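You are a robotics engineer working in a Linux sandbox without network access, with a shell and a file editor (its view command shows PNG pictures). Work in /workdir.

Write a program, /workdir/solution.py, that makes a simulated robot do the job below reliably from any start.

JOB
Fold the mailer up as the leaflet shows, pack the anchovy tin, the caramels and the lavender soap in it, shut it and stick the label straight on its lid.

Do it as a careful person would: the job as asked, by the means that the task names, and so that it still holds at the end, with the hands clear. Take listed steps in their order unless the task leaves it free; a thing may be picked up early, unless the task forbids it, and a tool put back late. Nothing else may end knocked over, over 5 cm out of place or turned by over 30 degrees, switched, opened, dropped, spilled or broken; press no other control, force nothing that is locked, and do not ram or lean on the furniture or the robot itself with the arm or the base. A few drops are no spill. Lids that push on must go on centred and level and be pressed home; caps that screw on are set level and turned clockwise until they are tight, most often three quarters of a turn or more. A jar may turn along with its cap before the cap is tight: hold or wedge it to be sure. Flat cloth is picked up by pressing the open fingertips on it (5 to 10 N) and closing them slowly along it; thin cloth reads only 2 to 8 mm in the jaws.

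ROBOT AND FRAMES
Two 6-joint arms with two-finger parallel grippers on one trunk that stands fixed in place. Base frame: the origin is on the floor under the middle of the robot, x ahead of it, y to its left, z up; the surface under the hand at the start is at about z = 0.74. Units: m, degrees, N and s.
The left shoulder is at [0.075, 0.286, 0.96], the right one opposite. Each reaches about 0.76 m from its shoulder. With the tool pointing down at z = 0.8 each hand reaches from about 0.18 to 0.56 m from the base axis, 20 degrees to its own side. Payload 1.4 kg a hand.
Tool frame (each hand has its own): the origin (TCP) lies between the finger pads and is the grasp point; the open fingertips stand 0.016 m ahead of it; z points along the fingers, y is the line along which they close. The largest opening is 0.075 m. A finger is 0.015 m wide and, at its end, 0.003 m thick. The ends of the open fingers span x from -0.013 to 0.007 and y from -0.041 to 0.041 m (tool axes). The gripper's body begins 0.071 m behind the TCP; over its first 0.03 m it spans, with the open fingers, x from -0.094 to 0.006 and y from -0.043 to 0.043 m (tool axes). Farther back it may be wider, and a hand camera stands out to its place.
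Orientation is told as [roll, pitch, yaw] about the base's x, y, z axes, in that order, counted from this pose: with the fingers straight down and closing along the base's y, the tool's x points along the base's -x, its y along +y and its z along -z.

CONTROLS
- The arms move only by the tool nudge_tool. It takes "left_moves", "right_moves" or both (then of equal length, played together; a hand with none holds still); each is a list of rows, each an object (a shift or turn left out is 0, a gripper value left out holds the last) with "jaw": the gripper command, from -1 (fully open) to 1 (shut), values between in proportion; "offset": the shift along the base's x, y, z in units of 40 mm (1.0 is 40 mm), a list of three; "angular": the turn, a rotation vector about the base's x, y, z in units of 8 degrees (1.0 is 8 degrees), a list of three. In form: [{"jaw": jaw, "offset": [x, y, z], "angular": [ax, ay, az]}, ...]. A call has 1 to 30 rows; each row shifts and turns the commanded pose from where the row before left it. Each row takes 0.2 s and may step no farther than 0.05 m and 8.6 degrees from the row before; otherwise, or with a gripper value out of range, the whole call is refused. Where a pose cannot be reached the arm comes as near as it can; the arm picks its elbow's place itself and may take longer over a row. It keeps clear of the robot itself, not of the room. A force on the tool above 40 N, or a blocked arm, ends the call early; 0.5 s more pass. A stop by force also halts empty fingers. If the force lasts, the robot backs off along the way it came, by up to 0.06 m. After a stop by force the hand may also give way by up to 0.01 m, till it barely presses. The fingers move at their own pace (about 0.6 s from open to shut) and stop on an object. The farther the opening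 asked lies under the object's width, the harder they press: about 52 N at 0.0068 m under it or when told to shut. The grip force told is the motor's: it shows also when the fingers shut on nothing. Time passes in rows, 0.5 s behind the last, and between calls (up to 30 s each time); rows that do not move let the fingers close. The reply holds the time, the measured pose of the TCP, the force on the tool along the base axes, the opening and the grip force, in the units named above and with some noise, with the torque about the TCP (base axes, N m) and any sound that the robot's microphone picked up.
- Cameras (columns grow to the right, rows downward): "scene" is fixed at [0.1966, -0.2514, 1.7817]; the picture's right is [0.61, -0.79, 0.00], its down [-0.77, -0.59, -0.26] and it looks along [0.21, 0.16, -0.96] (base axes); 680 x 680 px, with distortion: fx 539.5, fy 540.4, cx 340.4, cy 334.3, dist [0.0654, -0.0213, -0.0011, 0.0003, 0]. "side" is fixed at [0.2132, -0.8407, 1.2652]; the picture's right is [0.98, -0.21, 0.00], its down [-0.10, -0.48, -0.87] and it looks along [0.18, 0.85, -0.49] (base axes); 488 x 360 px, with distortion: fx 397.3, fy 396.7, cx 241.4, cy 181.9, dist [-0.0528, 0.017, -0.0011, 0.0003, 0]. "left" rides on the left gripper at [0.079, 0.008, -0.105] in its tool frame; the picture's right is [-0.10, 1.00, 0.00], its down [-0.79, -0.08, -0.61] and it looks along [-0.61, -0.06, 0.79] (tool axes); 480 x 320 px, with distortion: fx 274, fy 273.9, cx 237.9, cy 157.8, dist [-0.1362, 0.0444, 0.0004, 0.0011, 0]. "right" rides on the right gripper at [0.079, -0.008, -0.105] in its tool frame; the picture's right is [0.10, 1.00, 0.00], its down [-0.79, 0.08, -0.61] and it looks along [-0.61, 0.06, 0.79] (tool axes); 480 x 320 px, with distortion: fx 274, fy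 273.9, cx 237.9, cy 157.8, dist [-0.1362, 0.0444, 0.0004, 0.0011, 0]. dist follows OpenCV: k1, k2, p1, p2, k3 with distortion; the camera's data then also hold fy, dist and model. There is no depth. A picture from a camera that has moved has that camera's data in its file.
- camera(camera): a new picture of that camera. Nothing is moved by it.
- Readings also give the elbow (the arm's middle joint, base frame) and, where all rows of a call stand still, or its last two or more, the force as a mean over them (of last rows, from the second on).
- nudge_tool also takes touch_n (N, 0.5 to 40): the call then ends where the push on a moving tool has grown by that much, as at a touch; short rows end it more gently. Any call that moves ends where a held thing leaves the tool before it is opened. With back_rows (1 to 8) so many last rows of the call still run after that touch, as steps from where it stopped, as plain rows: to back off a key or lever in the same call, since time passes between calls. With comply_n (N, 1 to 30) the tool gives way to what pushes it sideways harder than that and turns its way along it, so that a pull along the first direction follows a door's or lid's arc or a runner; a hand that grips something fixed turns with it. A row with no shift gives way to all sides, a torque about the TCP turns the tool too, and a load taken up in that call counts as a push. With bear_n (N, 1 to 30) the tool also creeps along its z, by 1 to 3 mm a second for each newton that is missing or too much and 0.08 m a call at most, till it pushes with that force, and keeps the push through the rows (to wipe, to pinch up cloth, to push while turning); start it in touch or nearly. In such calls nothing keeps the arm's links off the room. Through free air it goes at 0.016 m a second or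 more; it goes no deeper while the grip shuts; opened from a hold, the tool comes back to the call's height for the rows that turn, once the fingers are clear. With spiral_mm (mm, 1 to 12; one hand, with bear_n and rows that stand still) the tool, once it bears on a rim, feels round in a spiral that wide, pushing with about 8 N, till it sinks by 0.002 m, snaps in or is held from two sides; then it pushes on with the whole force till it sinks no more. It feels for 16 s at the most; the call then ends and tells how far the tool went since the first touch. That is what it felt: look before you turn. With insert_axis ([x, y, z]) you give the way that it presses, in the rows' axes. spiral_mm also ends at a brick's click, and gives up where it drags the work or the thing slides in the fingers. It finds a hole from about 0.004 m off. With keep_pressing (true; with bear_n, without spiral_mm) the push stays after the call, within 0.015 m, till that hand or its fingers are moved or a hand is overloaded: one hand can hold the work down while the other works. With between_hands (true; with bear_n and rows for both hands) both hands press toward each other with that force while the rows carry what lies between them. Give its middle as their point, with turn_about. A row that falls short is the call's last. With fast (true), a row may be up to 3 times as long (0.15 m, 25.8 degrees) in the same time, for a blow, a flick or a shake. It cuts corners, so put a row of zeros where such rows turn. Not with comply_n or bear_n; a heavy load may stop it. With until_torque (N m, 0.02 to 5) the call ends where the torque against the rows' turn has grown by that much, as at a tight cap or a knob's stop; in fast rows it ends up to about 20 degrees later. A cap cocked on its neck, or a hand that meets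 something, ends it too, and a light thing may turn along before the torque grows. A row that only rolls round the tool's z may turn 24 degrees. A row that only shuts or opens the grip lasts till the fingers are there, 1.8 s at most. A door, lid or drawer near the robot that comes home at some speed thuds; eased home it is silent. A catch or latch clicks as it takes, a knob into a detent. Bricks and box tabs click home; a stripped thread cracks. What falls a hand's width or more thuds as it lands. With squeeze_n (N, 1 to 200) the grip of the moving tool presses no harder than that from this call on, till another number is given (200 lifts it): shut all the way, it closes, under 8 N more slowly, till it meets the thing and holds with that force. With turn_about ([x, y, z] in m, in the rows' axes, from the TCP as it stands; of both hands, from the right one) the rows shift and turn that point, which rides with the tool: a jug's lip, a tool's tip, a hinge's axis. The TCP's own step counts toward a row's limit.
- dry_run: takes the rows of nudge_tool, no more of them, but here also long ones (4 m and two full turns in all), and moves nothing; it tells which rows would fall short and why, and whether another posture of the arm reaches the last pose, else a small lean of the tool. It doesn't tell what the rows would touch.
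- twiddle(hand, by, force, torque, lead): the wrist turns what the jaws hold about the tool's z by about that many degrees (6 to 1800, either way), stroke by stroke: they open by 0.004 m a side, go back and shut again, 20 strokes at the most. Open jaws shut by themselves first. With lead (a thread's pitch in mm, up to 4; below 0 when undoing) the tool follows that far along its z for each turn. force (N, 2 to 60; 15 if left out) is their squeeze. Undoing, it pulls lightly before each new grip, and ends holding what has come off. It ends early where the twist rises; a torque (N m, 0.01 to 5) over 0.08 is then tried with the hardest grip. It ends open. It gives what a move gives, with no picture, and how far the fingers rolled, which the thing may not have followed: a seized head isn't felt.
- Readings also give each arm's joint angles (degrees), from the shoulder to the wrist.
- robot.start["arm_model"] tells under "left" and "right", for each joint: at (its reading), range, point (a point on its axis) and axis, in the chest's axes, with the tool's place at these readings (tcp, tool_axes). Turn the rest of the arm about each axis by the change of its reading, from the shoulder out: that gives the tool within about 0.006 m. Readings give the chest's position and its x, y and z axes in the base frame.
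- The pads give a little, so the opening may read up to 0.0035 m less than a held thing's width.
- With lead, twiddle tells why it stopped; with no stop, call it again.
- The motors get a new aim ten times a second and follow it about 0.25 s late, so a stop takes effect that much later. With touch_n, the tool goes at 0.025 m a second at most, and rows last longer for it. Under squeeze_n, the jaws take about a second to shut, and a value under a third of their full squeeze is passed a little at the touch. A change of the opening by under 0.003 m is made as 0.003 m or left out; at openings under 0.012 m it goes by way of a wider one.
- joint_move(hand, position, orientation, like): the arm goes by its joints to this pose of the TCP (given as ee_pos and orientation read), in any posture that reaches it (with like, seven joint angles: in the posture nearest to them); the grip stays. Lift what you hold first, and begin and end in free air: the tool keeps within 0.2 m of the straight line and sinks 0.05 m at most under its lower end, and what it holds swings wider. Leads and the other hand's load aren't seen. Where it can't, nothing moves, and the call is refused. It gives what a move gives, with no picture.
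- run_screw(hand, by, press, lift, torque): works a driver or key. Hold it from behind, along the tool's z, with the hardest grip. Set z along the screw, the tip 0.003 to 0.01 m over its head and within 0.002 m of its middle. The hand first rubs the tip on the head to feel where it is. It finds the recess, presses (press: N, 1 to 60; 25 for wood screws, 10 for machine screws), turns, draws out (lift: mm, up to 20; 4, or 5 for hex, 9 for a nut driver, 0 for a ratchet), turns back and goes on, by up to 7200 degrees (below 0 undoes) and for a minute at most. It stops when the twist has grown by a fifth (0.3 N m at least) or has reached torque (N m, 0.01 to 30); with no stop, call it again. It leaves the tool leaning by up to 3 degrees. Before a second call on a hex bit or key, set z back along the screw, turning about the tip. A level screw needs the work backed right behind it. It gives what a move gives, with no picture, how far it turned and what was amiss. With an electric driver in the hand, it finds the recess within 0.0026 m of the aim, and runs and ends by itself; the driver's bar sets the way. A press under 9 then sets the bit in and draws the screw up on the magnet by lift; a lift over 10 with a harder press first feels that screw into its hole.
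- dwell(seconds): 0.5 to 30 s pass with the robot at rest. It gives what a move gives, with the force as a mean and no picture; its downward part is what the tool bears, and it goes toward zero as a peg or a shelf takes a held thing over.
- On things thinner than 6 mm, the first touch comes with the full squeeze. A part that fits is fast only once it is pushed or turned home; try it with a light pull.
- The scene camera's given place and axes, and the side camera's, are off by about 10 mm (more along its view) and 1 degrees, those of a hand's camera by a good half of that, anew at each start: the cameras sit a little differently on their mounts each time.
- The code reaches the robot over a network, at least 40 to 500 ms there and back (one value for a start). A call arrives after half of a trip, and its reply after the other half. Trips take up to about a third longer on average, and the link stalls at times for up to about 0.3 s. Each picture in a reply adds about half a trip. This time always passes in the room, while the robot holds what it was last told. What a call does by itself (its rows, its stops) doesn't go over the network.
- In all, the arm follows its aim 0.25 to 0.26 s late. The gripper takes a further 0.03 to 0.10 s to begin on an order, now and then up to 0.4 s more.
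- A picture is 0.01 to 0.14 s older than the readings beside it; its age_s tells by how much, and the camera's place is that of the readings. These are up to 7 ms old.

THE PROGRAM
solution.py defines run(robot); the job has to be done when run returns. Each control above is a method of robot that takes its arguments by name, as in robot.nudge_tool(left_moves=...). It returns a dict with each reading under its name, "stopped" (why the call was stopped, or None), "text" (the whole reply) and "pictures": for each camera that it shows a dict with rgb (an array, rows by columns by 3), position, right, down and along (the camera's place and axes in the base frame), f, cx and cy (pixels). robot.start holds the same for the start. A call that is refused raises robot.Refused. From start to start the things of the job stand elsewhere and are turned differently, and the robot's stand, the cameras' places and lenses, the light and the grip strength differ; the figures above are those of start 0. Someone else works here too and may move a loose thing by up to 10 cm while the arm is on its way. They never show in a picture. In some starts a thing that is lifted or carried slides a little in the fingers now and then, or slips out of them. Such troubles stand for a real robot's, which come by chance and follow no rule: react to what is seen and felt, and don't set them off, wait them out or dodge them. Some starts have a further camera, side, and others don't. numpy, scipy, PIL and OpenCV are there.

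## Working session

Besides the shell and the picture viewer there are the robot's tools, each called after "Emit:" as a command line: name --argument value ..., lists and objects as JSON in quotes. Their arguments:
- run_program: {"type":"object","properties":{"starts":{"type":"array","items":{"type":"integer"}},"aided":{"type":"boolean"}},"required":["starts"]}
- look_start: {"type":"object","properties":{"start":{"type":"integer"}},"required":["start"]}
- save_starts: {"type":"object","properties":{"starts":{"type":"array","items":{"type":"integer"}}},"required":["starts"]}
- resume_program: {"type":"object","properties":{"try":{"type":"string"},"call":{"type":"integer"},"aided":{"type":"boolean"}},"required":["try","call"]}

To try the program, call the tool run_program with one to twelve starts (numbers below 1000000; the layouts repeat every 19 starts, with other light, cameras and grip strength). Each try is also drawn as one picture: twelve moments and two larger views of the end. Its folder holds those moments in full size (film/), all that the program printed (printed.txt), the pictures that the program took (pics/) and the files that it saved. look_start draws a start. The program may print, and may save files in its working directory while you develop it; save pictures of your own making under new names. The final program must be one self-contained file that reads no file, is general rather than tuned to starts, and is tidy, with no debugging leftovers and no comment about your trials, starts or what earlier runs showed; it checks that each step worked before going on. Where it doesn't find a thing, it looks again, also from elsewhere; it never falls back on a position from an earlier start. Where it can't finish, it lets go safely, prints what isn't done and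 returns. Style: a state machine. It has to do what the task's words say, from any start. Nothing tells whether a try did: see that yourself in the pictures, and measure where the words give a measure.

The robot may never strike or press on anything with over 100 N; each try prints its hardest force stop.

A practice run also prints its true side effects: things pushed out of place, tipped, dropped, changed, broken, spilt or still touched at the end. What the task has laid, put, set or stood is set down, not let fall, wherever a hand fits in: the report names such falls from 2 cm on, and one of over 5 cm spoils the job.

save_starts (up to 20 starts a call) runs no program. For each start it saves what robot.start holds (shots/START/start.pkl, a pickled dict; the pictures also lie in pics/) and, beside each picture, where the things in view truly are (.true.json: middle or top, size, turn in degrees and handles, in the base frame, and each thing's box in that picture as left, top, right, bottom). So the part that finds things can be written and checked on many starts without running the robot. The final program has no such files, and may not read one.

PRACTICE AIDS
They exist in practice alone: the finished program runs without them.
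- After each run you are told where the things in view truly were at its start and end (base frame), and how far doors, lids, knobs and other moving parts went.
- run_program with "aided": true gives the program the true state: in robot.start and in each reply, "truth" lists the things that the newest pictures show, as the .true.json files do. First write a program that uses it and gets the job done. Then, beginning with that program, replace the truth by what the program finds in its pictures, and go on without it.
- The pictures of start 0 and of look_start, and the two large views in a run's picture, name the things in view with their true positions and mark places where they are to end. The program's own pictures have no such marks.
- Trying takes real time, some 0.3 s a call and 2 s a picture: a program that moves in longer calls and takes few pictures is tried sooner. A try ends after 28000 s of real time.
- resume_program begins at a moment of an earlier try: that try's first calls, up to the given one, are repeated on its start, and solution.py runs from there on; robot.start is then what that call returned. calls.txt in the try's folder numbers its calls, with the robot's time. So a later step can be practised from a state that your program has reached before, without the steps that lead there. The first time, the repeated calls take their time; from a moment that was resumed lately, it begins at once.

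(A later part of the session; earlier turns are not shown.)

```bash
cd /workdir; ls; ls runs | tail -20; wc -l src/*.py; cat src/e_fold.py
```

```text
dev
old
pics
runs
shots
solution.py
src
src_v1
start0
116_start319
116_start320
116_start321
116_start322
116_start323
116_start324
116_start325
116_start326
116_start327
117_start321
117_start324
117_start327
118_start209
118_start210
118_start23
118_start321
118_start324
118_start327
118_start36
118_start38
   481 src/a_motion.py
    72 src/b_mailer.py
   124 src/c_room.py
   414 src/c_sight.py
   322 src/d_base.py
   464 src/e_fold.py
   192 src/f_pack.py
   236 src/g_lid.py
   310 src/h_plan.py
   164 src/z_job.py
  2779 total


# ---------------------------------------------------------------- folding

def pad(R, facing, opening=0.075):
    """The inner corner of that fingertip whose pad faces the given way."""
    return SPINE - np.array([0, opening / 2, 0]) * np.sign(R[:, 1] @ facing)


def behind_edge(T, edge, R, tip, depth):
    """The tool pose in which a finger lies against an edge of the panel T and reaches behind it."""
    along = R[:, 2] - max(0.0, R[:, 2] @ T[:3, 2]) * T[:3, 2]
    return tip_at(place(T, edge) + depth * unit(along), R, tip)


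FLANK = np.array([-0.016, 0, 0.004])  # a point on the fingers' slanting edge
HEEL = np.array([-0.041, 0, -0.014])  # the middle of that edge
PALM = np.array([0.005, 0, -0.071])  # the edge of the gripper's body, between the fingers


class Folder(Worker):
    """The moves that fold the mailer up. The hand that is named works; the other holds."""

    def __init__(self, hands):
        super().__init__(hands)
        self.locked, self.folds, self.holder = set(), {}, None

    def hold(self, hand, x, y, R, force=20.0, height=0.1, raised=0.0):
        """Press the mailer down with the shut fingers, at a spot that may be raised by so much till then."""
        self.approach(hand, tip_at([x, y, 0.015 + raised], R), height, SHUT)
        self.holder = hand
        self.go(hand, tip_at([x, y, CARD], R), step=0.005, push=-3 * UP)
        self.bear_down(hand, force)

    def hold_flat(self, hand, x, y, force=20.0):
        """Lay the fingers' slanting edge on the blank and press with all its length, so that the mailer can't turn."""
        arm, R = self.hands[hand], sided(hand, 90, 5, -37)
        self.approach(hand, tip_at([x, y, 0.015], R), 0.1, SHUT)
        arm.contact, self.holder = HEEL, hand
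        self.go(hand, tip_at([x, y, CARD], R), step=0.005, push=-3 * UP)
        for _ in range(2):
            self.press(hand, -0.6 * force * UP)
            self.hands.seat(hand)
        self.bear_down(hand, force)

    def bear_down(self, hand, force, rows=3):
        """Press down with a force, or with less where the joints' friction brings its reading near the robot's limit."""
        self.press(hand, -0.7 * force * UP, rows)
        self.press(hand, -min(force, 0.7 * force + 31 - length(self.hands[hand].force)) * UP)

    @staticmethod
    def on_side(hand, x, twist, lean=43):
        """The pose in which the shut fingers lie on top of a finished side."""
        return tip_at([x, SIDE[hand] * 0.092, 0.067], rz(-SIDE[hand] * twist) @ sided(hand, 90, 0, -lean), FLANK)

    def hold_side(self, hand, twist=8.0, x=-0.004):
        """Hold the mailer down by a side: on the flat strip, or on the top once it is rolled."""
        if hand not in self.locked:
            return self.hold(hand, -0.008, SIDE[hand] * 0.142, sided(hand, 30, 4, -33), 22)
        self.approach(hand, shifted(self.on_side(hand, x, twist), 0.013 * UP), 0.10, SHUT)
        self.hands[hand].contact, self.holder = FLANK, hand
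        self.go(hand, self.on_side(hand, x, twist), step=0.004, push=-2 * UP)
        self.bear_down(hand, 20, 7)

    def let_go(self, hand, height=0.1):
        """Ease the push, lift the fingers off, and draw them back along their length if their tips were pressing."""
        arm = self.hands[hand]
        self.press(hand, -2 * UP, 4)
        if arm.contact is FLANK:
            self.hands.go(hand, shifted(arm.goal, 0.03 * UP), step=0.008)
            arm.contact = TIP
            return
        here, arm.contact = arm.pose, TIP
        back = -here[:3, 2] / max(0.5, -here[2, 2])
        self.hands.go(hand, shifted(here, 0.012 * UP), step=0.006)
        self.hands.go(hand, shifted(here, 0.012 * UP + (height - 0.012) * back))

    def reach_edge(self, hand, edge, inward, R, force):
        """Set an open finger on the table beside a flat panel and push its pad against the cut edge.

        Gives the height at which the fingertip reads there.
        """
        arm = self.hands[hand]
        arm.contact = tip = pad(R, inward)
        for down in (3.0, 4.5, 6.0):
            self.go(hand, tip_at(edge - 0.011 * inward + 0.008 * UP, R, tip), step=0.008, rest=1, free=True)
            self.go(hand, tip_at(edge - 0.008 * inward, R, tip), step=0.003, push=-3 * UP, rest=1)
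            ground = np.clip(place(arm.pose, tip)[2] - TABLE, -0.004, 0.005)
            self.trace("down", hand, tip)
            self.go(hand, tip_at(edge + ground * UP, R, tip), step=0.002, push=(2 + down / 2) * inward - down * UP)
            self.press(hand, force * inward - down * UP)
            self.trace("edge", hand, tip)
            if place(arm.pose, tip)[2] - TABLE < ground + 0.0006:
                break
            self.press(hand, -1.0 * UP)
        self.press(hand, force * inward + 0.5 * UP)
        return ground

    def swing(self, hand, crease, goal, station, force=0.0, most=10.0, step=6.0, gain=150.0, rows=3):
        """Turn a crease to an angle; station(angle) gives the pose, the way the panel moves and a further push.

        The push that the crease needs is found on the way, from how far the fingertip trails, and is given
        back; None tells that the finger has slipped off the edge against which it pushed.
        """
        arm, start = self.hands[hand], self.angles[crease]
        marks = np.linspace(start, goal, int(abs(goal - start) / step) + 2)
        for last, mark in zip(marks, marks[1:]):
            poses, normals, pushes = zip(*[station(a) for a in np.linspace(last, mark, rows + 1)[1:]])
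            self.angles[crease] = mark
            for _ in range(3):
                self.follow({hand: poses}, pushes={hand: [p + force * n for p, n in zip(pushes, normals)]})
                miss = (place(arm.goal, arm.contact) - place(arm.pose, arm.contact)) @ self.box[:3, :3]
                self.trace(f"swing {mark:.0f} force {force:.1f}", hand, arm.contact)
                if length(pushes[-1]) > 5 and miss @ unit(pushes[-1]) < -0.022:
                    return None
                lag = miss @ normals[-1]
                spent, force = force >= most, np.clip(force + gain * lag, 0.0, most)
                if lag < 0.006 or spent or not gain:
                    break
                poses, normals, pushes = poses[-1:] * 2, normals[-1:] * 2, pushes[-1:] * 2
        return force

    def set_crease(self, hand, crease, station, force, seconds=8.0):
        """Hold a fold till it has set, and ease it back to where it will rest."""
        fold = self.folds[crease] = self.angles[crease]
        self.hands.wait(seconds)
        self.trace("held", hand, self.hands[hand].contact)
        rest = 0.62 * (fold - 5)
        angles = np.linspace(fold, rest - 4, int((fold - rest) / 6) + 2)[1:]
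        poses, normals, _ = zip(*[station(a) for a in angles])
        self.angles[crease] = rest
        self.follow({hand: poses}, pushes={hand: [n * force * max(0.0, (a - rest) / (fold - rest) - 0.3) for a, n in zip(angles, normals)]})

    def pry(self, hand, crease, station, lift, step):
        """Lift a flat panel by the grip of a pad on its cut edge, so far that it stays a little raised."""
        self.swing(hand, crease, step / 2, station, 0.5, gain=0, rows=7)
        if self.swing(hand, crease, lift, station, 2.0, gain=0, step=2 * step, rows=7) is None:
            station(1.0)
            self.angles[crease] = 1.0
        else:
            self.hands.wait(3)
            self.swing(hand, crease, 10, station, 0.0, gain=0, step=2 * step, rows=5)

    def leave(self, hand, away, distance=0.04):
        """Move off a panel, and back along the fingers."""
        arm = self.hands[hand]
        off = shifted(arm.goal, self.box[:3, :3] @ away)
        self.hands.go(hand, off, shifted(off, -distance * off[:3, 2]), step=0.015)
        arm.contact = TIP

    # ------------------------------------------------------------ front and back

    def crease_walls(self, hand):
        """Crease the back wall by lifting all that lies before it, and the front wall on the way down."""
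        s, helper, front = SIDE[hand], OTHER[hand], max(self.angles["front"], 0.0)
        edge, ground = np.array([-0.1208, s * 0.036, 0.0]), 0.0
        head_start = front / 3  # a bent front wall raises the edge as much as this angle of the back wall would

        def lifted(a):
            return inverse(folded({"back": a})["back"])

        def prying(a):
            T, R = lifted(a), sided(hand, -97, 5, -15)
            return tip_at(place(T, edge) + ground * UP, R, pad(R, AHEAD)), T[:3, 2], 8 * T[:3, 0]

        def resting(a, depth=0.018):
            T, R = lifted(a) @ folded({"front": front})["front"], sided(hand, -92, 24, -24)
            return behind_edge(T, edge, R, pad(R, AHEAD), depth), T[:3, 2], T[:3, 0] * np.interp(a + front, [20, 50], [2.5, 0])

        def on_floor(a):
            spot = place(lifted(a), [0.008, -s * (0.02 + 0.001 * head_start), CARD + 0.001])
            return tip_at(spot, sided(helper, np.interp(a, [10, 35], [-20, -65]), 0, -32))

        bent = self.angles["back"]
        self.approach(hand, shifted(prying(0)[0] if bent + head_start < 5 else resting(bent)[0], [-0.012 - 0.0003 * bent, 0, 0.03]), 0.06, OPEN)
        self.hold(helper, 0.092, -s * 0.02, sided(helper, -72, -5, -40), 20, 0.08, 0.0008 * bent * (self.sight.root == "floor"))
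        self.sight.root = "back"
        for lift in (38, 42, 44):
            if self.angles["back"] + head_start < 5:
                self.angles["back"] = 0.0
                ground = self.reach_edge(hand, edge, AHEAD, prying(0)[0][:3, :3], 8)
                self.pry(hand, "back", prying, lift, 7)
                self.leave(hand, -0.012 * AHEAD, 0.0)
                self.check({("back",): (0, 24)})
        self.expect(self.angles["back"] + head_start >= 5, "the front edge of the blank didn't come up")
        first = self.angles["back"] = max(self.angles["back"] - 1, 7 - head_start, 0.0)
        self.go(hand, shifted(resting(first)[0], [-0.02, 0, 0]), step=0.01, rest=1, free=True)
        self.hands[hand].contact = pad(resting(first)[0][:3, :3], AHEAD)
        self.go(hand, resting(first)[0], step=0.004, push=resting(first)[2])
        self.press(helper, -14 * UP)
        force = self.swing(hand, "back", 72, resting, 1.0, most=3, step=8, gain=50, rows=4)
        self.set_crease(hand, "back", resting, force, 6)

        # The edge comes to rest high on the finger, so that pressing the floor down bends the front wall well up.
        rest, low = self.angles["back"], max(10 - head_start, 0.0)
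        self.let_go(helper, 0.06)
        self.go(helper, shifted(on_floor(rest), 0.02 * UP), on_floor(rest), step=0.015, rest=1)
        down, depths = np.linspace([rest, 0.018], [low, 0.029], 12).T
        self.follow({helper: [on_floor(a) for a in down], hand: [resting(a - 1, depth)[0] for a, depth in zip(down, depths)]})
        self.trace("tipped", hand, self.hands[hand].contact)
        self.sight.root, self.angles["front"] = "floor", max(front, 29.0)
        station = self.front_station(hand, 0.036, 3.5, 0.075, 0.029)
        pose, normal, push = station(self.angles["front"])
        self.follow({helper: np.array([on_floor(a) for a in np.linspace(low, 0, 7)]), hand: [pose] * 7},
                    pushes={helper: -22 * UP, hand: push + 2.5 * normal})
        self.trace("pressed", hand, self.hands[hand].contact)
        force = self.swing(hand, "front", 52, station, 3.0, most=8, step=6, gain=150)
        self.press(helper, -17 * UP)
        force = self.swing(hand, "front", 70, station, min(force, 3.5), most=5, step=8, gain=100)
        self.set_crease(hand, "front", station, force, 5)
        self.leave(hand, -0.008 * AHEAD, 0.03)
        self.let_go(helper, 0.08)

    @staticmethod
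    def front_station(hand, y, along, opening, depth=0.015):
        def station(a):
            T = folded({"front": a})["front"]
            R = sided(hand, np.interp(a, [70, 150], [-92, -102]), np.interp(a, [60, 110, 150], [24, 12, 17]), -22)
            edge = [np.interp(a, [110, 150], [-0.1208, -0.114]), SIDE[hand] * y, 0]
            pose = behind_edge(T, edge, R, pad(R, AHEAD, opening), np.interp(a, [42, 70], [depth, 0.015]))
            return pose, T[:3, 2], T[:3, 0] * np.interp(a, [28, 58], [along, 0])
        return station

    def overfold_front(self, hand, fold):
        """Push the front wall far over, so that it springs back to upright."""
        helper, station = OTHER[hand], self.front_station(hand, 0.06, 1.5, 0.04)
        self.hold_flat(helper, 0.018, SIDE[helper] * 0.083)
        self.approach(hand, shifted(station(self.angles["front"])[0], [-0.012, 0, 0]), 0.09, jaws_at(0.04))
        self.hands[hand].contact = pad(station(0)[0][:3, :3], AHEAD, 0.04)
        force = self.swing(hand, "front", fold, station, 1.0, most=5, step=10, gain=100)
        self.set_crease(hand, "front", station, force)
        self.leave(hand, -0.012 * AHEAD)
        self.let_go(helper, 0.08)

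    def overfold_back(self, hand, fold):
        """Push the back wall over by a wing of the lid, and farther on by the foot of the lid."""
        s, helper = SIDE[hand], OTHER[hand]

        def station(a):
            T = folded({**self.angles, "back": a})["lid"]
            R = sided(hand, 30, np.interp(a, [45, 80], [16, 3]), np.interp(a, [60, 110], [-58, -45]))
            return behind_edge(T, [0.185, s * 0.14, 0], R, SPINE, np.interp(a, [35, 60, 102, 130], [0.016, 0.025, 0.03, 0.08])), T[:3, 2], np.zeros(3)

        if fold < 110:
            self.hold(helper, -0.025, -s * 0.045, sided(helper, -90, 16, -28), 15)
        else:
            self.hold_side(helper)
        self.approach(hand, shifted(station(self.angles["back"] - 6)[0], s * 0.045 * LEFT), 0.05, SHUT)
        self.go(hand, station(self.angles["back"] - 6)[0], step=0.015, rest=1, free=True)
        self.trace("behind", hand, SPINE)
        self.hands[hand].contact = SPINE
        force = self.swing(hand, "back", fold, station, 0.5, most=5, step=8, gain=80)
        self.set_crease(hand, "back", station, force)
        self.go(hand, tip_at(place(station(self.angles["back"] - 6)[0], TIP) + s * 0.05 * LEFT, sided(hand, 30, 16, -50)))
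        self.hands[hand].contact = TIP
        self.let_go(helper, 0.08)

    # ------------------------------------------------------------ ears

    def fold_ear(self, hand, end, fold):
        """Push an ear round low down, where the push hardly moves its wall."""
        s, ear, helper = SIDE[hand], f"{hand} {end} ear", OTHER[hand]
        x, swings = {"front": (-0.075, [(58, 20, -13), (60, 16, -18), (50, 16, -17)]),
                     "back": (0.075, [(40, -12, -30), (52, 12, -31), (62, 20, -29)])}[end]

        def station(a):
            T = folded({**self.angles, ear: a})[ear]
            R = sided(hand, *[np.interp(a, [0, 70, 145], k) for k in zip(*swings)])
            return tip_at(place(T, [x, s * 0.138, -0.005]), R), T[:3, 2], np.zeros(3)

        self.hold_side(helper)
        self.approach(hand, shifted(station(self.angles[ear] - 18)[0], [0, 0.04 * s, 0.02]), 0.05, SHUT)
        self.go(hand, station(self.angles[ear] - 18)[0], step=0.012, rest=1, free=True)
        force = self.swing(hand, ear, fold, station, 0.7, most=3, step=10, gain=80)
        self.set_crease(hand, ear, station, min(force, 1.2))
        self.leave(hand, -0.012 * station(self.angles[ear])[1], 0.08)
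        self.let_go(helper)

    # ------------------------------------------------------------ sides

    def bend_side(self, hand, outer, roll):
        """Take a side strip to be bent so; gives the pose of its inner wall."""
        self.angles.update({hand + " outer": outer, hand + " top": roll / 2, hand + " inner": roll / 2})
        return folded(self.angles)[hand + " inner"]

    def strip_end(self, hand):
        """How high the end of a side strip stands."""
        return place(folded(self.angles)[hand + " inner"], [0, SIDE[hand] * 0.227, 0])[2]

    def pry_side(self, hand):
        """Lift the end of a flat strip by its cut edge, far enough for it to stay a little raised."""
        s, ground = SIDE[hand], 0.0
        edge, inward, R = np.array([-0.014, s * 0.227, 0.0]), -s * LEFT, sided(hand, 4, 21, -5)

        def prying(a):
            end = place(self.bend_side(hand, 1, 2 * a), edge)
            chord = unit(np.array([edge[0], s * 0.0983, 0]) - end)
            return tip_at(end + ground * UP, R, pad(R, inward)), s * np.cross(chord, AHEAD), chord * np.interp(a, [15, 25], [9, 7])

        self.approach(hand, shifted(prying(0)[0], -0.012 * inward + 0.03 * UP), 0.06, OPEN)
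        ground = self.reach_edge(hand, edge, inward, R, 9)
        self.angles[hand + " inner"] = 0.0
        self.pry(hand, hand + " inner", prying, 19, 4.5)
        self.leave(hand, -0.015 * inward, 0.0)
        self.check({(hand + " top", hand + " inner"): (0, 22)})

    def raise_side(self, hand):
        """Get a finger under the raised end of a strip, pinch it, and crease its outer wall."""
        s, arm, helper = SIDE[hand], self.hands[hand], OTHER[hand]
        edge, inward, opening = np.array([-0.005, s * 0.227, 0.0]), -s * LEFT, 0.05

        def under(k):
            T = self.bend_side(hand, outer + k * (18 - outer), roll + k * (24 - roll))
            R = sided(hand, 0, 15, np.interp(k, [0, 1], [-32, -42]))
            depth = min(0.03, (place(T, edge)[2] - 0.003) / -R[2, 2])
            return behind_edge(T, edge, R, pad(R, inward, opening), depth), T[:3, 2], -s * T[:3, 1]

        def pinched(*bends):
            T = self.bend_side(hand, *bends)
            return tip_at(place(T, [-0.002, s * 0.197, CARD / 2]), T[:3, :3] @ rx(-s * 90) @ aim(0, 20, 0))

        self.hold(helper, 0.025, -s * 0.032, sided(helper, -99, 22, -27), 24)
        for _ in range(3):
            if self.strip_end(hand) < 0.011:
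                self.pry_side(hand)
        self.expect(self.strip_end(hand) >= 0.011, f"the end of the {hand} strip didn't come up")
        outer, roll = self.angles[hand + " outer"], self.angles[hand + " top"] + self.angles[hand + " inner"]
        first = under(0)[0]
        if length(place(self.box @ first, TIP) - arm.tip) > 0.07:
            self.approach(hand, shifted(first, -0.025 * inward + 0.02 * UP), 0.06, jaws_at(opening))
        self.go(hand, shifted(first, -0.025 * inward + 0.002 * UP), step=0.01, jaw=jaws_at(opening), rest=1, free=True)
        arm.contact = pad(first[:3, :3], inward, opening)
        self.go(hand, first, step=0.005, push=1.5 * inward)
        self.trace("under", hand, arm.contact)
        for k in (0.33, 0.66, 1.0):
            pose, normal, push = under(k)
            self.go(hand, pose, step=0.006, push=push + 1.2 * normal)
        arm.contact = TIP
        self.go(hand, pinched(25, 27), step=0.004, jaw=SHUT, squeeze_n=20, rest=4)
        self.trace(f"pinched {arm.opening}", hand)
        for stops in (np.linspace((25, 27), (55, 16), 8), np.linspace((55, 16), (86, 8), 8)):
            self.follow({hand: [pinched(*a) for a in stops[1:]]}, pushes={hand: 1.5 * inward})
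        self.hands.wait(6)
        self.trace("held", hand)
        self.follow({hand: [pinched(*a) for a in np.linspace((86, 8), (50, 16), 8)[1:]]})
        self.hands.grip(hand, jaws_at(0.03), squeeze_n=200)
        self.leave(hand, np.zeros(3), 0.05)
        self.let_go(helper)

    def draw_ears(self, hand, twist):
        """Lay the fingers across the top edges of the ears and draw them to the middle: that pulls their walls upright.

        Walls that lean out put their ears in the way of the sides.
        """
        s, R = SIDE[hand], rz(-SIDE[hand] * twist) @ sided(hand, 90, 0, -46)
        # For each stroke: the push, and its stops as the place ahead and up, the opening and the roll toward the back.
        strokes = [(8, [(-0.046, 0.063, 0.0, 0), (-0.029, 0.059, 0.0, 0)]),
                   (18, [(0.006, 0.065, 0.074, 2), (0.001, 0.058, 0.046, 5), (0.001, 0.057, 0.046, -2)])]

        def over(x, z, _, roll):
            return tip_at([x, s * 0.101, z], ry(roll) @ R, FLANK)

        self.approach(hand, shifted(over(*strokes[0][1][0]), 0.012 * UP), 0.10, SHUT)
        self.hands[hand].contact, self.holder = FLANK, hand
        for force, stops in strokes[int(self.angles["front"] > 87):]:
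            self.go(hand, shifted(over(*stops[0]), 0.012 * UP), step=0.01, jaw=jaws_at(stops[0][2]), rest=2, free=True)
            self.go(hand, over(*stops[0]), step=0.004, push=-2 * UP)
            self.press(hand, -0.7 * force * UP)
            for last, stop in zip(stops, stops[1:]):
                path = np.linspace(last, stop, 11 if last is stops[0] else 3)[1:]
                self.follow({hand: [over(*k) for k in path]}, {hand: jaws_at(path[:, 2])}, {hand: -force * UP}, rest=2)
                self.trace("drawn", hand, FLANK)
            if stops is strokes[0][1]:
                self.go(hand, shifted(over(*stops[-1]), 0.012 * UP), step=0.004)
        self.hands.wait(25)
        self.angles.update(front=87.0, back=86.0)
        self.let_go(hand)

    def roll_side(self, hand, twist):
        """One open finger turns the inner wall over and down while the other backs the outer wall; then they pinch the side."""
        s, helper = SIDE[hand], OTHER[hand]
        # For each stop: the place of each fingertip outward and up (mm), the push outward and up (N), their place ahead and their lean.
        stops = [[172, 64, 211, 25, 0, 0, -8, 24], [150, 76, 189, 37, -0.7, 0.3, -8, 24], [122, 83, 161, 46, -1.2, 0.1, -8, 24],
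                 [93, 82, 131, 46, -2.2, -1.2, -8, 24], [84, 74, 118, 44, -3, -6, -8, 24], [81, 66, 108, 42, -4, -10, -8, 24],
                 [77, 55, 103, 38, -3, -10, -8, 26], [74, 43, 103, 34, -1, -6, -6, 28], [75, 31, 103, 30, 0, -3, 4, 34]]

        def station(stop):
            lead, trail = np.array([[stop[6], s * stop[0], stop[1]], [stop[6], s * stop[2], stop[3]]]) / 1000
            R = rx(-s * np.degrees(np.arctan2(stop[1] - stop[3], stop[2] - stop[0]))) @ aim(0, stop[7], 0)
            return tip_at((lead + trail) / 2, R), jaws_at(min(0.075, length(lead - trail))), [0, s * stop[4], stop[5]]

        if self.angles[hand + " top"] + self.angles[hand + " inner"] > 70:
            stops[1:7] = [[150, 82, 183, 46, 0, 0, -8, 24], [112, 79, 141, 44, -0.3, 0, -8, 24], [92, 77, 115, 48, -1, 0, -8, 24],
                          [83, 74, 103, 50, -1.5, -0.5, -8, 24], [81, 66, 102, 46, -1, -3, -8, 24], [78, 58, 102, 44, -1, -6, -8, 26]]
        if helper not in self.locked:
            self.draw_ears(helper, twist)
        self.hold_side(helper, twist)
        first = station(stops[0])[0]
        self.approach(hand, shifted(first, [0, s * 0.035, 0.02]), 0.05, OPEN)
        self.go(hand, first, rest=1, free=True)
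        self.hands.heard, sunk = "", 0.0
        for last, stop in zip(stops, stops[1:]):
            poses, jaws, pushes = zip(*[station(k) for k in np.linspace(last, stop, 5)[1:]])
            self.follow({hand: [shifted(T, sunk * UP) for T in poses]}, {hand: jaws}, {hand: pushes}, squeeze_n=200)
            self.trace(f"rolled {stop[:4]} {self.hands[hand].opening}", hand)
            ahead = (self.hands[hand].tip - place(self.hands[hand].goal, TIP)) @ self.box[:3, 1:3] * [s, 1]
            self.expect(length(np.maximum(ahead, 0)) < 0.02, f"the {hand} strip has caught on something")
            if stop is stops[2]:
                sunk = np.clip(0.002 - ahead[1], -0.004, 0.008)
        self.bend_side(hand, 90, 180)
        for squeeze in (10, 15):
            if hand not in self.locked:
                self.lock_side(hand, squeeze)
        self.hands.grip(hand, jaws_at(0.03), squeeze_n=200)
        self.go(hand, *[station(stops[k])[0] for k in (-3, 3, 2)], step=0.012, jaw=jaws_at(0.04))
        self.let_go(helper)
        if hand not in self.locked:
            self.angles.update({hand + " outer": 52.0, hand + " top": 34.0, hand + " inner": 70.0})

    def lock_side(self, hand, squeeze):
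        """Tilt the hand that pinches a side till its palm presses on the top, and the tabs click into their slots.

        A firm pinch brings the tabs over the slots, a light one keeps them there, and the open jaws let them slide home.
        """
        s, arm, helper = SIDE[hand], self.hands[hand], OTHER[hand]
        inward, hold = -s * LEFT, self.hands[helper].push

        def over(z, roll):
            return tip_at([-0.028, s * 0.094, z], rx(s * roll) @ aim(0, 48, 0), PALM)

        self.go(hand, shifted(over(0.081, 0), 0.01 * inward), step=0.004, jaw=jaws_at(0.038), push=-UP, squeeze_n=200)
        arm.contact = PALM
        self.go(hand, shifted(over(0.073, 0), 0.01 * inward), step=0.002, push=-20 * UP, rest=15)
        self.trace(f"pressed 10 {arm.opening} {arm.force}", hand, PALM)
        self.go(hand, shifted(over(0.079, 0), 0.01 * inward), step=0.002, push=-UP)
        self.go(hand, over(0.081, 0), step=0.002, jaw=SHUT, squeeze_n=30, rest=6)
        self.trace(f"pinched {arm.opening}", hand, PALM)
        self.hands.grip(hand, jaws_at(0.016), squeeze_n=200)
        self.go(hand, over(0.080, 4), step=0.002, jaw=SHUT, squeeze_n=squeeze, rest=7)
        self.trace(f"pinched {arm.opening}", hand, PALM)
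        try:
            for force in (10, 17, 24):
                self.go(hand, over(0.075, 5), step=0.002, push=force * (0.1 * inward - UP), rest=3)
                self.trace(f"pressed {force} {arm.opening} {arm.force}", hand, PALM)
                if "click" in self.hands.heard:
                    break
            self.go(hand, over(0.074, 9), step=0.002, push=14 * (0.15 * inward - UP), rest=1)
            for force in (14, 20, 26, 31, 35):
                self.go(hand, over(0.073, 9), step=0.002, push=force * (0.1 * inward - UP), rest=4, jaw=jaws_at(0.016), squeeze_n=200)
                self.trace(f"pressed {force} {arm.opening} {arm.force}", hand, PALM)
                if "click" in self.hands.heard and force > 22:
                    break
        except Overload:
            self.hands.press(helper, hold)
        if "click" in self.hands.heard:
            self.lock(hand)
        self.press(hand, -2 * UP, 6)
        arm.contact = TIP

    def lock(self, side):
        """A side that is locked holds its ears and the front and back walls square."""
        self.locked.add(side)
        self.square |= {"front", "back"} | {f"{side} {part}" for part in ("outer", "top", "inner", "front ear", "back ear")}
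        self.angles.update(dict.fromkeys(self.square, 90.0))
```

```bash
cd /workdir; cat src/z_job.py; for r in 118_start321 118_start209 118_start324; do echo == $r; grep -n -E "tipped|pressed|swing (5|6|7)|held|crease" runs/$r/trace.txt | cut -c1-220 | head -24; done
```

```text
# ---------------------------------------------------------------- the job

# A step: whether it is done, its moves, the choices of arguments for them, and how far creases may be folded afterwards.
Step = namedtuple("Step", "name done moves ways ranges")
ATTEMPTS, MISHAPS = 7, 30
# For each kind of crease: its first and its greatest fold, the angle to which it should spring back, and the least that will do.
FOLDS = {"back": (156, 162, 90, 74), "front": (158, 164, 90, 74), "ear": (142, 158, 86, 66), "wing": (155, 165, 92, 74),
         "tuck": (105, 125, 55, 38)}


class Job(Planner):
    """The state machine. Each state is a method that gives the next state."""

    def __init__(self, hands):
        super().__init__(hands)
        self.step, self.way, self.attempts, self.mishaps, self.surveyed = None, None, Counter(), [], False

    def further(self, crease):
        """How far to fold a crease for it to spring back as it should."""
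        first, most, aim, least = FOLDS[crease.split()[-1]]
        last, angle = self.folds.get(crease, 0.0), self.angles[crease]
        return first if last < first or angle < least - 15 else min(last + max(aim - angle, 0.0) / 0.55, most)

    def stays(self, crease, short):
        """Whether a crease is no more than so many degrees short of its angle, or will do and can't be folded farther."""
        _, most, aim, least = FOLDS[crease.split()[-1]]
        return self.angles[crease] > (least if self.folds.get(crease, 0.0) >= most else aim - short)

    def agenda(self):
        """The steps in their order."""
        a, further, stays, sides = self.angles, self.further, self.stays, ("right", "left")
        begun = bool(self.locked) or max(a[c] for c in CREASES if "ear" in c) > 30
        back = {("back",): (20, 116), ("lid",): (-16, 24), **{(h + " wing",): (-8, 32) for h in HANDS},
                **{(h + " back ear",): (-24, 12) for h in HANDS}}
        steps = [Step("crease the front and back walls", min(a["front"], a["back"]) > 24, "crease_walls", [(h,) for h in sides], CREASING),
                 Step("raise the back wall", a["back"] > 43, "overfold_back", [(h, 105) for h in HANDS], back),
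                 Step("stand the back wall up", begun or stays("back", 5), "overfold_back", [(h, further("back")) for h in HANDS], back),
                 Step("stand the front wall up", begun or stays("front", 5), "overfold_front", [(h, further("front")) for h in sides],
                      {("front",): (20, 116), **{(h + " front ear",): (-24, 12) for h in HANDS}})]
        for hand, end in (("right", "front"), ("left", "front"), ("right", "back"), ("left", "back")):
            ear = f"{hand} {end} ear"
            steps.append(Step(f"fold the {ear} in", a[hand + " outer"] > 35 or stays(ear, 11), "fold_ear",
                              [(hand, end, further(ear))], {(ear,): (-20, 120)}))
        for hand in sides:
            bends = {(hand + " outer",): (0, 96), (hand + " top", hand + " inner"): (0, 30)}
            steps.append(Step(f"raise the {hand} side", a[hand + " outer"] > 35, "raise_side", [(hand,)], bends))
            steps.append(Step(f"roll the {hand} side in", hand in self.locked, "roll_side", [(hand, twist) for twist in (8, 15)],
                              {(hand + " outer",): (0, 96), (hand + " top",): (0, 92), (hand + " inner",): (0, 116),
                               ("front",): (68, 96), ("back",): (68, 96),
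                               **{(f"{OTHER[hand]} {end} ear",): (40, 108) for end in ("front", "back")}}))
        steps += [Step(f"pack the {name}", name in self.stowed, "pack", [(name,)], {}) for name in GOODS]
        steps.append(Step("draw the goods off the walls", self.huddled, "huddle", [()], {}))
        for hand in sides:
            wing = hand + " wing"
            steps.append(Step(f"fold the {wing} in", a["lid"] > 30 or stays(wing, 11), "fold_wing", [(hand, further(wing))],
                              {("lid",): (-20, 28), (wing,): (0, 120)}))
        steps.append(Step("crease the tuck flap", a["lid"] > 30 or stays("tuck", 10), "crease_tuck", [(further("tuck"),)],
                          {("lid",): (-20, 28), ("tuck",): (0, 100)}))
        ajar = {("lid",): (0, 80), ("tuck",): (20, 120)}
        steps.append(Step("shut the lid", "lid" in self.square, "shut_lid", [()], ajar))
        steps.append(Step("stick the label on", self.labelled, "stick_label", [self.label_grip()], ajar))
        return steps

    def withdraw(self, hand):
        """Ease any push, let go of the card, and draw back; a load stays in the jaws."""
        arm = self.hands[hand]
        if hand in self.loads and self.hands.carrying and not self.holding(self.carried):
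            self.release(hand, 0.075)
        self.hands.ease(hand)
        if hand not in self.loads and arm.opening > 0.0015:
            self.hands.grip(hand, jaws_at(min(arm.opening + 0.02, 0.075)), squeeze_n=200)
        arm.contact, router = TIP, self.router(hand)
        if arm.tip[2] < TABLE + 0.14:
            ways = [shifted(arm.goal, 0.07 * unit(way)) for way in (-arm.goal[:3, 2], UP - arm.goal[:3, 2], UP, arm.points[0] - arm.tip)]
            self.hands.go(hand, max(ways, key=lambda T: router.room(line(arm.goal, T, 0.01)).sum()), step=0.012)

    # ------------------------------------------------------------ states

    def surveying(self):
        self.survey()
        self.surveyed = True
        return "choosing"

    def choosing(self):
        self.step = next((step for step in self.agenda() if not step.done), None)
        if self.step is None:
            return "finishing"
        self.attempts[self.step.name] += 1
        return "arranging" if self.attempts[self.step.name] <= ATTEMPTS else "finishing"

    def arranging(self):
        attempts = self.attempts[self.step.name]
        enough = np.inf if self.way is None else LEAST * (attempts - 1.5 if self.loads else max(1, attempts))
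        if self.mishaps[-2:] == [("arranging", self.step.name)] * 2:
            enough = -2 * LEAST
        self.way, room = self.arrange([step for step in self.agenda() if not step.done], enough)
        return "working" if room > -LEAST or attempts > 2 else "choosing"

    def working(self):
        self.trace(f"== {self.step.name} {self.way}")
        print(f"{self.hands.reply['clock']:.0f} s: {self.step.name}")
        getattr(self, self.step.moves)(*self.way)
        return "checking"

    def checking(self):
        for hand in HANDS:
            self.park(hand)
        unsure = "lid" in self.square or self.step.ranges == CREASING
        seen = self.reassess(self.step.ranges) if unsure else self.check(self.step.ranges, 0.005)
        self.expect(seen, "the mailer can't be seen")
        if self.step.moves == "roll_side" and self.attempts[self.step.name] > 1 and self.angles[self.way[0] + " outer"] > 82:
            self.lock(self.way[0])
        return "choosing"

    def recovering(self):
        """Get the hands clear, and find out how things stand."""
        if len(self.mishaps) > MISHAPS:
            return "finishing"
        if not self.surveyed:
            return "surveying"
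        for move in (self.withdraw, self.park):
            for hand in sorted(HANDS, key=lambda h: h == self.holder):
                with suppress(Trouble):
                    move(hand)
        if not self.reassess(self.step.ranges):
            self.seek(["mailer"])
        loose = [name for name in GOODS if name not in self.stowed and not (self.hands.carrying and name == self.carried)]
        if self.step.moves == "pack" and self.mishaps.count(("working", self.step.name)) > 1:
            self.sight.heights.pop(self.way[0], None)
        lost = [thing for thing in ["feeder"] * (not self.peeled) + loose if not self.locate(thing, 0.003)]
        if lost:
            self.seek(lost)
        return "choosing"

    def finishing(self):
        for hand in HANDS:
            with suppress(Trouble, self.hands.robot.Refused):
                if hand in self.loads:
                    self.put_back(hand)
                self.rise(hand, 0.1)
                self.park(hand) if self.surveyed else self.stand_aside(hand)
        left = [step.name for step in self.agenda() if not step.done] if self.surveyed else ["find the things"]
        left += ["get the label straight"] * self.askew
        print("Not done: " + "; ".join(left) if left else "The mailer is folded, packed, shut and labelled.")

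    def advance(self, state):
        """Go through one state. Gives the next, or None at the end."""
        try:
            return getattr(self, state)()
        except Exception as trouble:
            print(f"While {state}{f' ({self.step.name})' if self.step else ''}: {trouble}")
            self.trace("caught")
            self.mishaps.append((state, self.step and self.step.name))
            if self.step and (isinstance(trouble, Moved) or state == "arranging"):
                self.attempts[self.step.name] -= 0.75 if isinstance(trouble, Moved) else 0.5
            return None if state == "finishing" else "recovering"


def run(robot):
    job, state = Job(Hands(robot)), "surveying"
    while state:
        state = job.advance(state)
== 118_start321
55:  [58] == crease the front and back walls ('right',)
56:95 s: crease the front and back walls
82:  [98] swing 56 force 0.6 r [-39.3 -32.3 131.7] miss [4.5 3.4 3.6] felt [0.9 0.7 0.2]
83:  [99] swing 64 force 0.9 r [-16.2 -32.6 146.2] miss [2.7 3.7 1.5] felt [ 1.3  0.7 -0.7]
84:  [100] swing 72 force 1.0 r [  6.8 -33.1 156.2] miss [0.4 4.3 0. ] felt [ 1.6  0.8 -1.2]
85:  [101] held r [  7.6 -32.8 156.5] miss [-0.3  4.  -0.3] felt [ 1.6  0.7 -1.2]
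86:  [107] tipped r [-111.8  -23.7    2.1] miss [ 4.4 -0.9  2. ] felt [ 0.8  0.  -0.9]
87:  [108] pressed r [-104.   -28.     2.8] miss [1.8 2.5 2.9] felt [3.9 0.4 2. ]
93:  [114] swing 52 force 7.6 r [-90.4 -28.6  29.6] miss [ 1.7  1.4 -0.5] felt [7.3 0.4 2.4]
94:  [116] swing 58 force 3.5 r [-88.  -28.3  32.7] miss [ 3.4 -0.1  2.7] felt [ 2.6 -0.1  3.4]
95:  [117] swing 64 force 3.9 r [-77.4 -27.9  41.3] miss [-3.1 -1.5 -0.2] felt [ 2.6 -0.5  2.2]
96:  [118] swing 70 force 3.6 r [-70.9 -28.9  46.1] miss [-5.7 -1.6 -0.2] felt [ 2.1 -0.6  1.8]
97:  [119] held r [-70.6 -29.1  46.4] miss [-6.1 -1.4 -0.6] felt [ 2.3 -0.5  1.6]
120:  [151] swing 54 force 1.0 l [141.1 124.1  87.8] miss [-3.  -3.3  3.2] felt [-1.5 -2.5 -0.7]
121:  [152] swing 61 force 1.4 l [124.4 121.7  94.8] miss [-0.2 -2.8  3.5] felt [-1.4 -2.6 -0.8]
122:  [153] swing 69 force 1.5 l [106.8 120.6 101.3] miss [ 2.1 -2.   2.5] felt [-1.4 -1.3 -0.6]
123:  [154] swing 76 force 1.4 l [ 92.  120.2 104.6] miss [ 0.8 -1.9  2.9] felt [-1.6 -0.7 -0.4]
128:  [159] held l [ 32.  115.1  97.1] miss [ 2.  -0.9  3. ] felt [-1.   2.7  1.9]
== 118_start209
124:  [166] == crease the front and back walls ('left',)
125:278 s: crease the front and back walls
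161:  [223] swing 56 force 0.1 l [-36.3  29.5 132.8] miss [ 1.  -0.6  2.2] felt [0.  0.1 0.8]
162:  [224] swing 64 force 0.2 l [-16.4  29.5 145. ] miss [ 2.6 -0.6  2.5] felt [-0.4  0.5  1.4]
163:  [225] swing 72 force 0.3 l [  6.5  29.4 155. ] miss [ 0.7 -0.6  1.2] felt [0.1 0.1 0.7]
164:  [226] held l [  7.5  29.4 155.5] miss [-0.3 -0.5  0.7] felt [ 0.2 -0.1  0.4]
165:  [232] tipped l [-109.3   25.3    2.9] miss [ 1.9 -0.8  1.2] felt [ 0.5 -0.3 -0.9]
166:  [233] pressed l [-101.    28.6    3.1] miss [-1.2 -3.1  2.6] felt [2.5 0.2 4.1]
170:  [237] swing 52 force 3.7 l [-82.   27.6  30.7] miss [-6.6 -0.4 -1.6] felt [1.1 0.6 5.3]
171:  [239] swing 58 force 2.8 l [-79.9  27.9  36.4] miss [-4.7  0.4 -1.1] felt [0.3 0.8 3.4]
172:  [240] swing 64 force 2.3 l [-78.2  28.4  41.1] miss [-2.3  1.  -0. ] felt [0.7 0.8 3.4]
173:  [241] swing 70 force 2.1 l [-75.6  29.6  46. ] miss [-1.1  0.9 -0.1] felt [1.3 0.5 2. ]
174:  [242] held l [-74.6  29.7  46.7] miss [-2.1  0.8 -0.8] felt [1.5 0.2 1.5]
198:  [274] swing 57 force 1.9 r [ 134.7 -125.3   87.9] miss [-2.1  5.4  6.2] felt [-1.7  1.8  0.1]
199:  [275] swing 65 force 2.3 r [ 118.5 -124.2   96.4] miss [-1.9  5.5  4.9] felt [-1.4  2.7 -0.5]
200:  [276] swing 73 force 2.6 r [  98.9 -123.3  102.9] miss [0.4 5.  3.3] felt [-1.3  3.  -1. ]
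205:  [281] held r [  33.9 -115.1   96.8] miss [0.1 0.8 3.3] felt [-2.2  0.3 -0.8]
== 118_start324
78:While arranging (crease the front and back walls): the lavender soap has moved
183:  [232] == crease the front and back walls ('right',)
184:332 s: crease the front and back walls
210:  [271] swing 56 force 1.0 r [-37.  -28.4 133.5] miss [ 2.7 -0.5  2.1] felt [ 0.4 -0.3  1.4]
211:  [272] swing 64 force 1.2 r [-15.2 -28.9 146.7] miss [ 2.3 -0.   1.3] felt [ 0.9 -0.1  1.1]
212:  [273] swing 72 force 1.3 r [  6.6 -29.4 155.9] miss [1.3 0.6 0.6] felt [1.3 0.1 0.6]
213:  [274] held r [  6.4 -29.4 156. ] miss [1.5 0.6 0.5] felt [1.5 0.1 0.3]
214:  [280] tipped r [-111.1  -26.7    2.3] miss [3.8 2.1 1.8] felt [ 0.8  0.4 -0.8]
216:  [281] pressed r [-108.8  -28.6    2.9] miss [6.6 3.1 2.8] felt [4.6 0.4 0.6]
223:  [288] swing 52 force 8.0 r [-101.2  -28.    20.4] miss [12.5  0.8  8.6] felt [ 7.1 -0.3  6.3]
224:  [290] swing 58 force 3.5 r [-98.6 -28.3  24.7] miss [14.  -0.1 10.6] felt [ 2.7 -0.7  4.9]
225:  [291] swing 58 force 5.0 r [-96.  -28.1  27.6] miss [11.4 -0.3  7.8] felt [ 4.5 -0.5  4.5]
226:  [292] swing 64 force 5.0 r [-75.2 -28.1  43.6] miss [-5.2 -1.4 -2.6] felt [ 3.6 -0.3  2.4]
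227:  [293] swing 70 force 4.4 r [-72.5 -27.9  45.1] miss [-4.2 -2.6  0.8] felt [ 1.9 -0.9  4. ]
228:  [294] held r [-71.8 -28.1  45.5] miss [-4.9 -2.4  0.4] felt [ 2.1 -0.9  3.7]
251:  [325] swing 54 force 0.9 l [143.7 124.9  91.5] miss [-5.8 -4.2 -0.3] felt [-1.6 -3.1 -0.5]
252:  [326] swing 62 force 1.3 l [129.4 121.9  99.4] miss [-5.5 -3.1 -1.1] felt [-2.  -2.9 -0.7]
253:  [327] swing 69 force 1.6 l [112.8 121.2 105.6] miss [-4.2 -2.6 -1.8] felt [-2.4 -3.2 -1.2]
254:  [328] swing 76 force 1.9 l [ 94.1 119.4 110.2] miss [-1.5 -1.1 -2.7] felt [-2.3 -1.8 -0.8]
259:  [333] held l [ 34.3 114.6 102.2] miss [-0.3 -0.4 -2.1] felt [-1.7 -1.1 -1.2]
```

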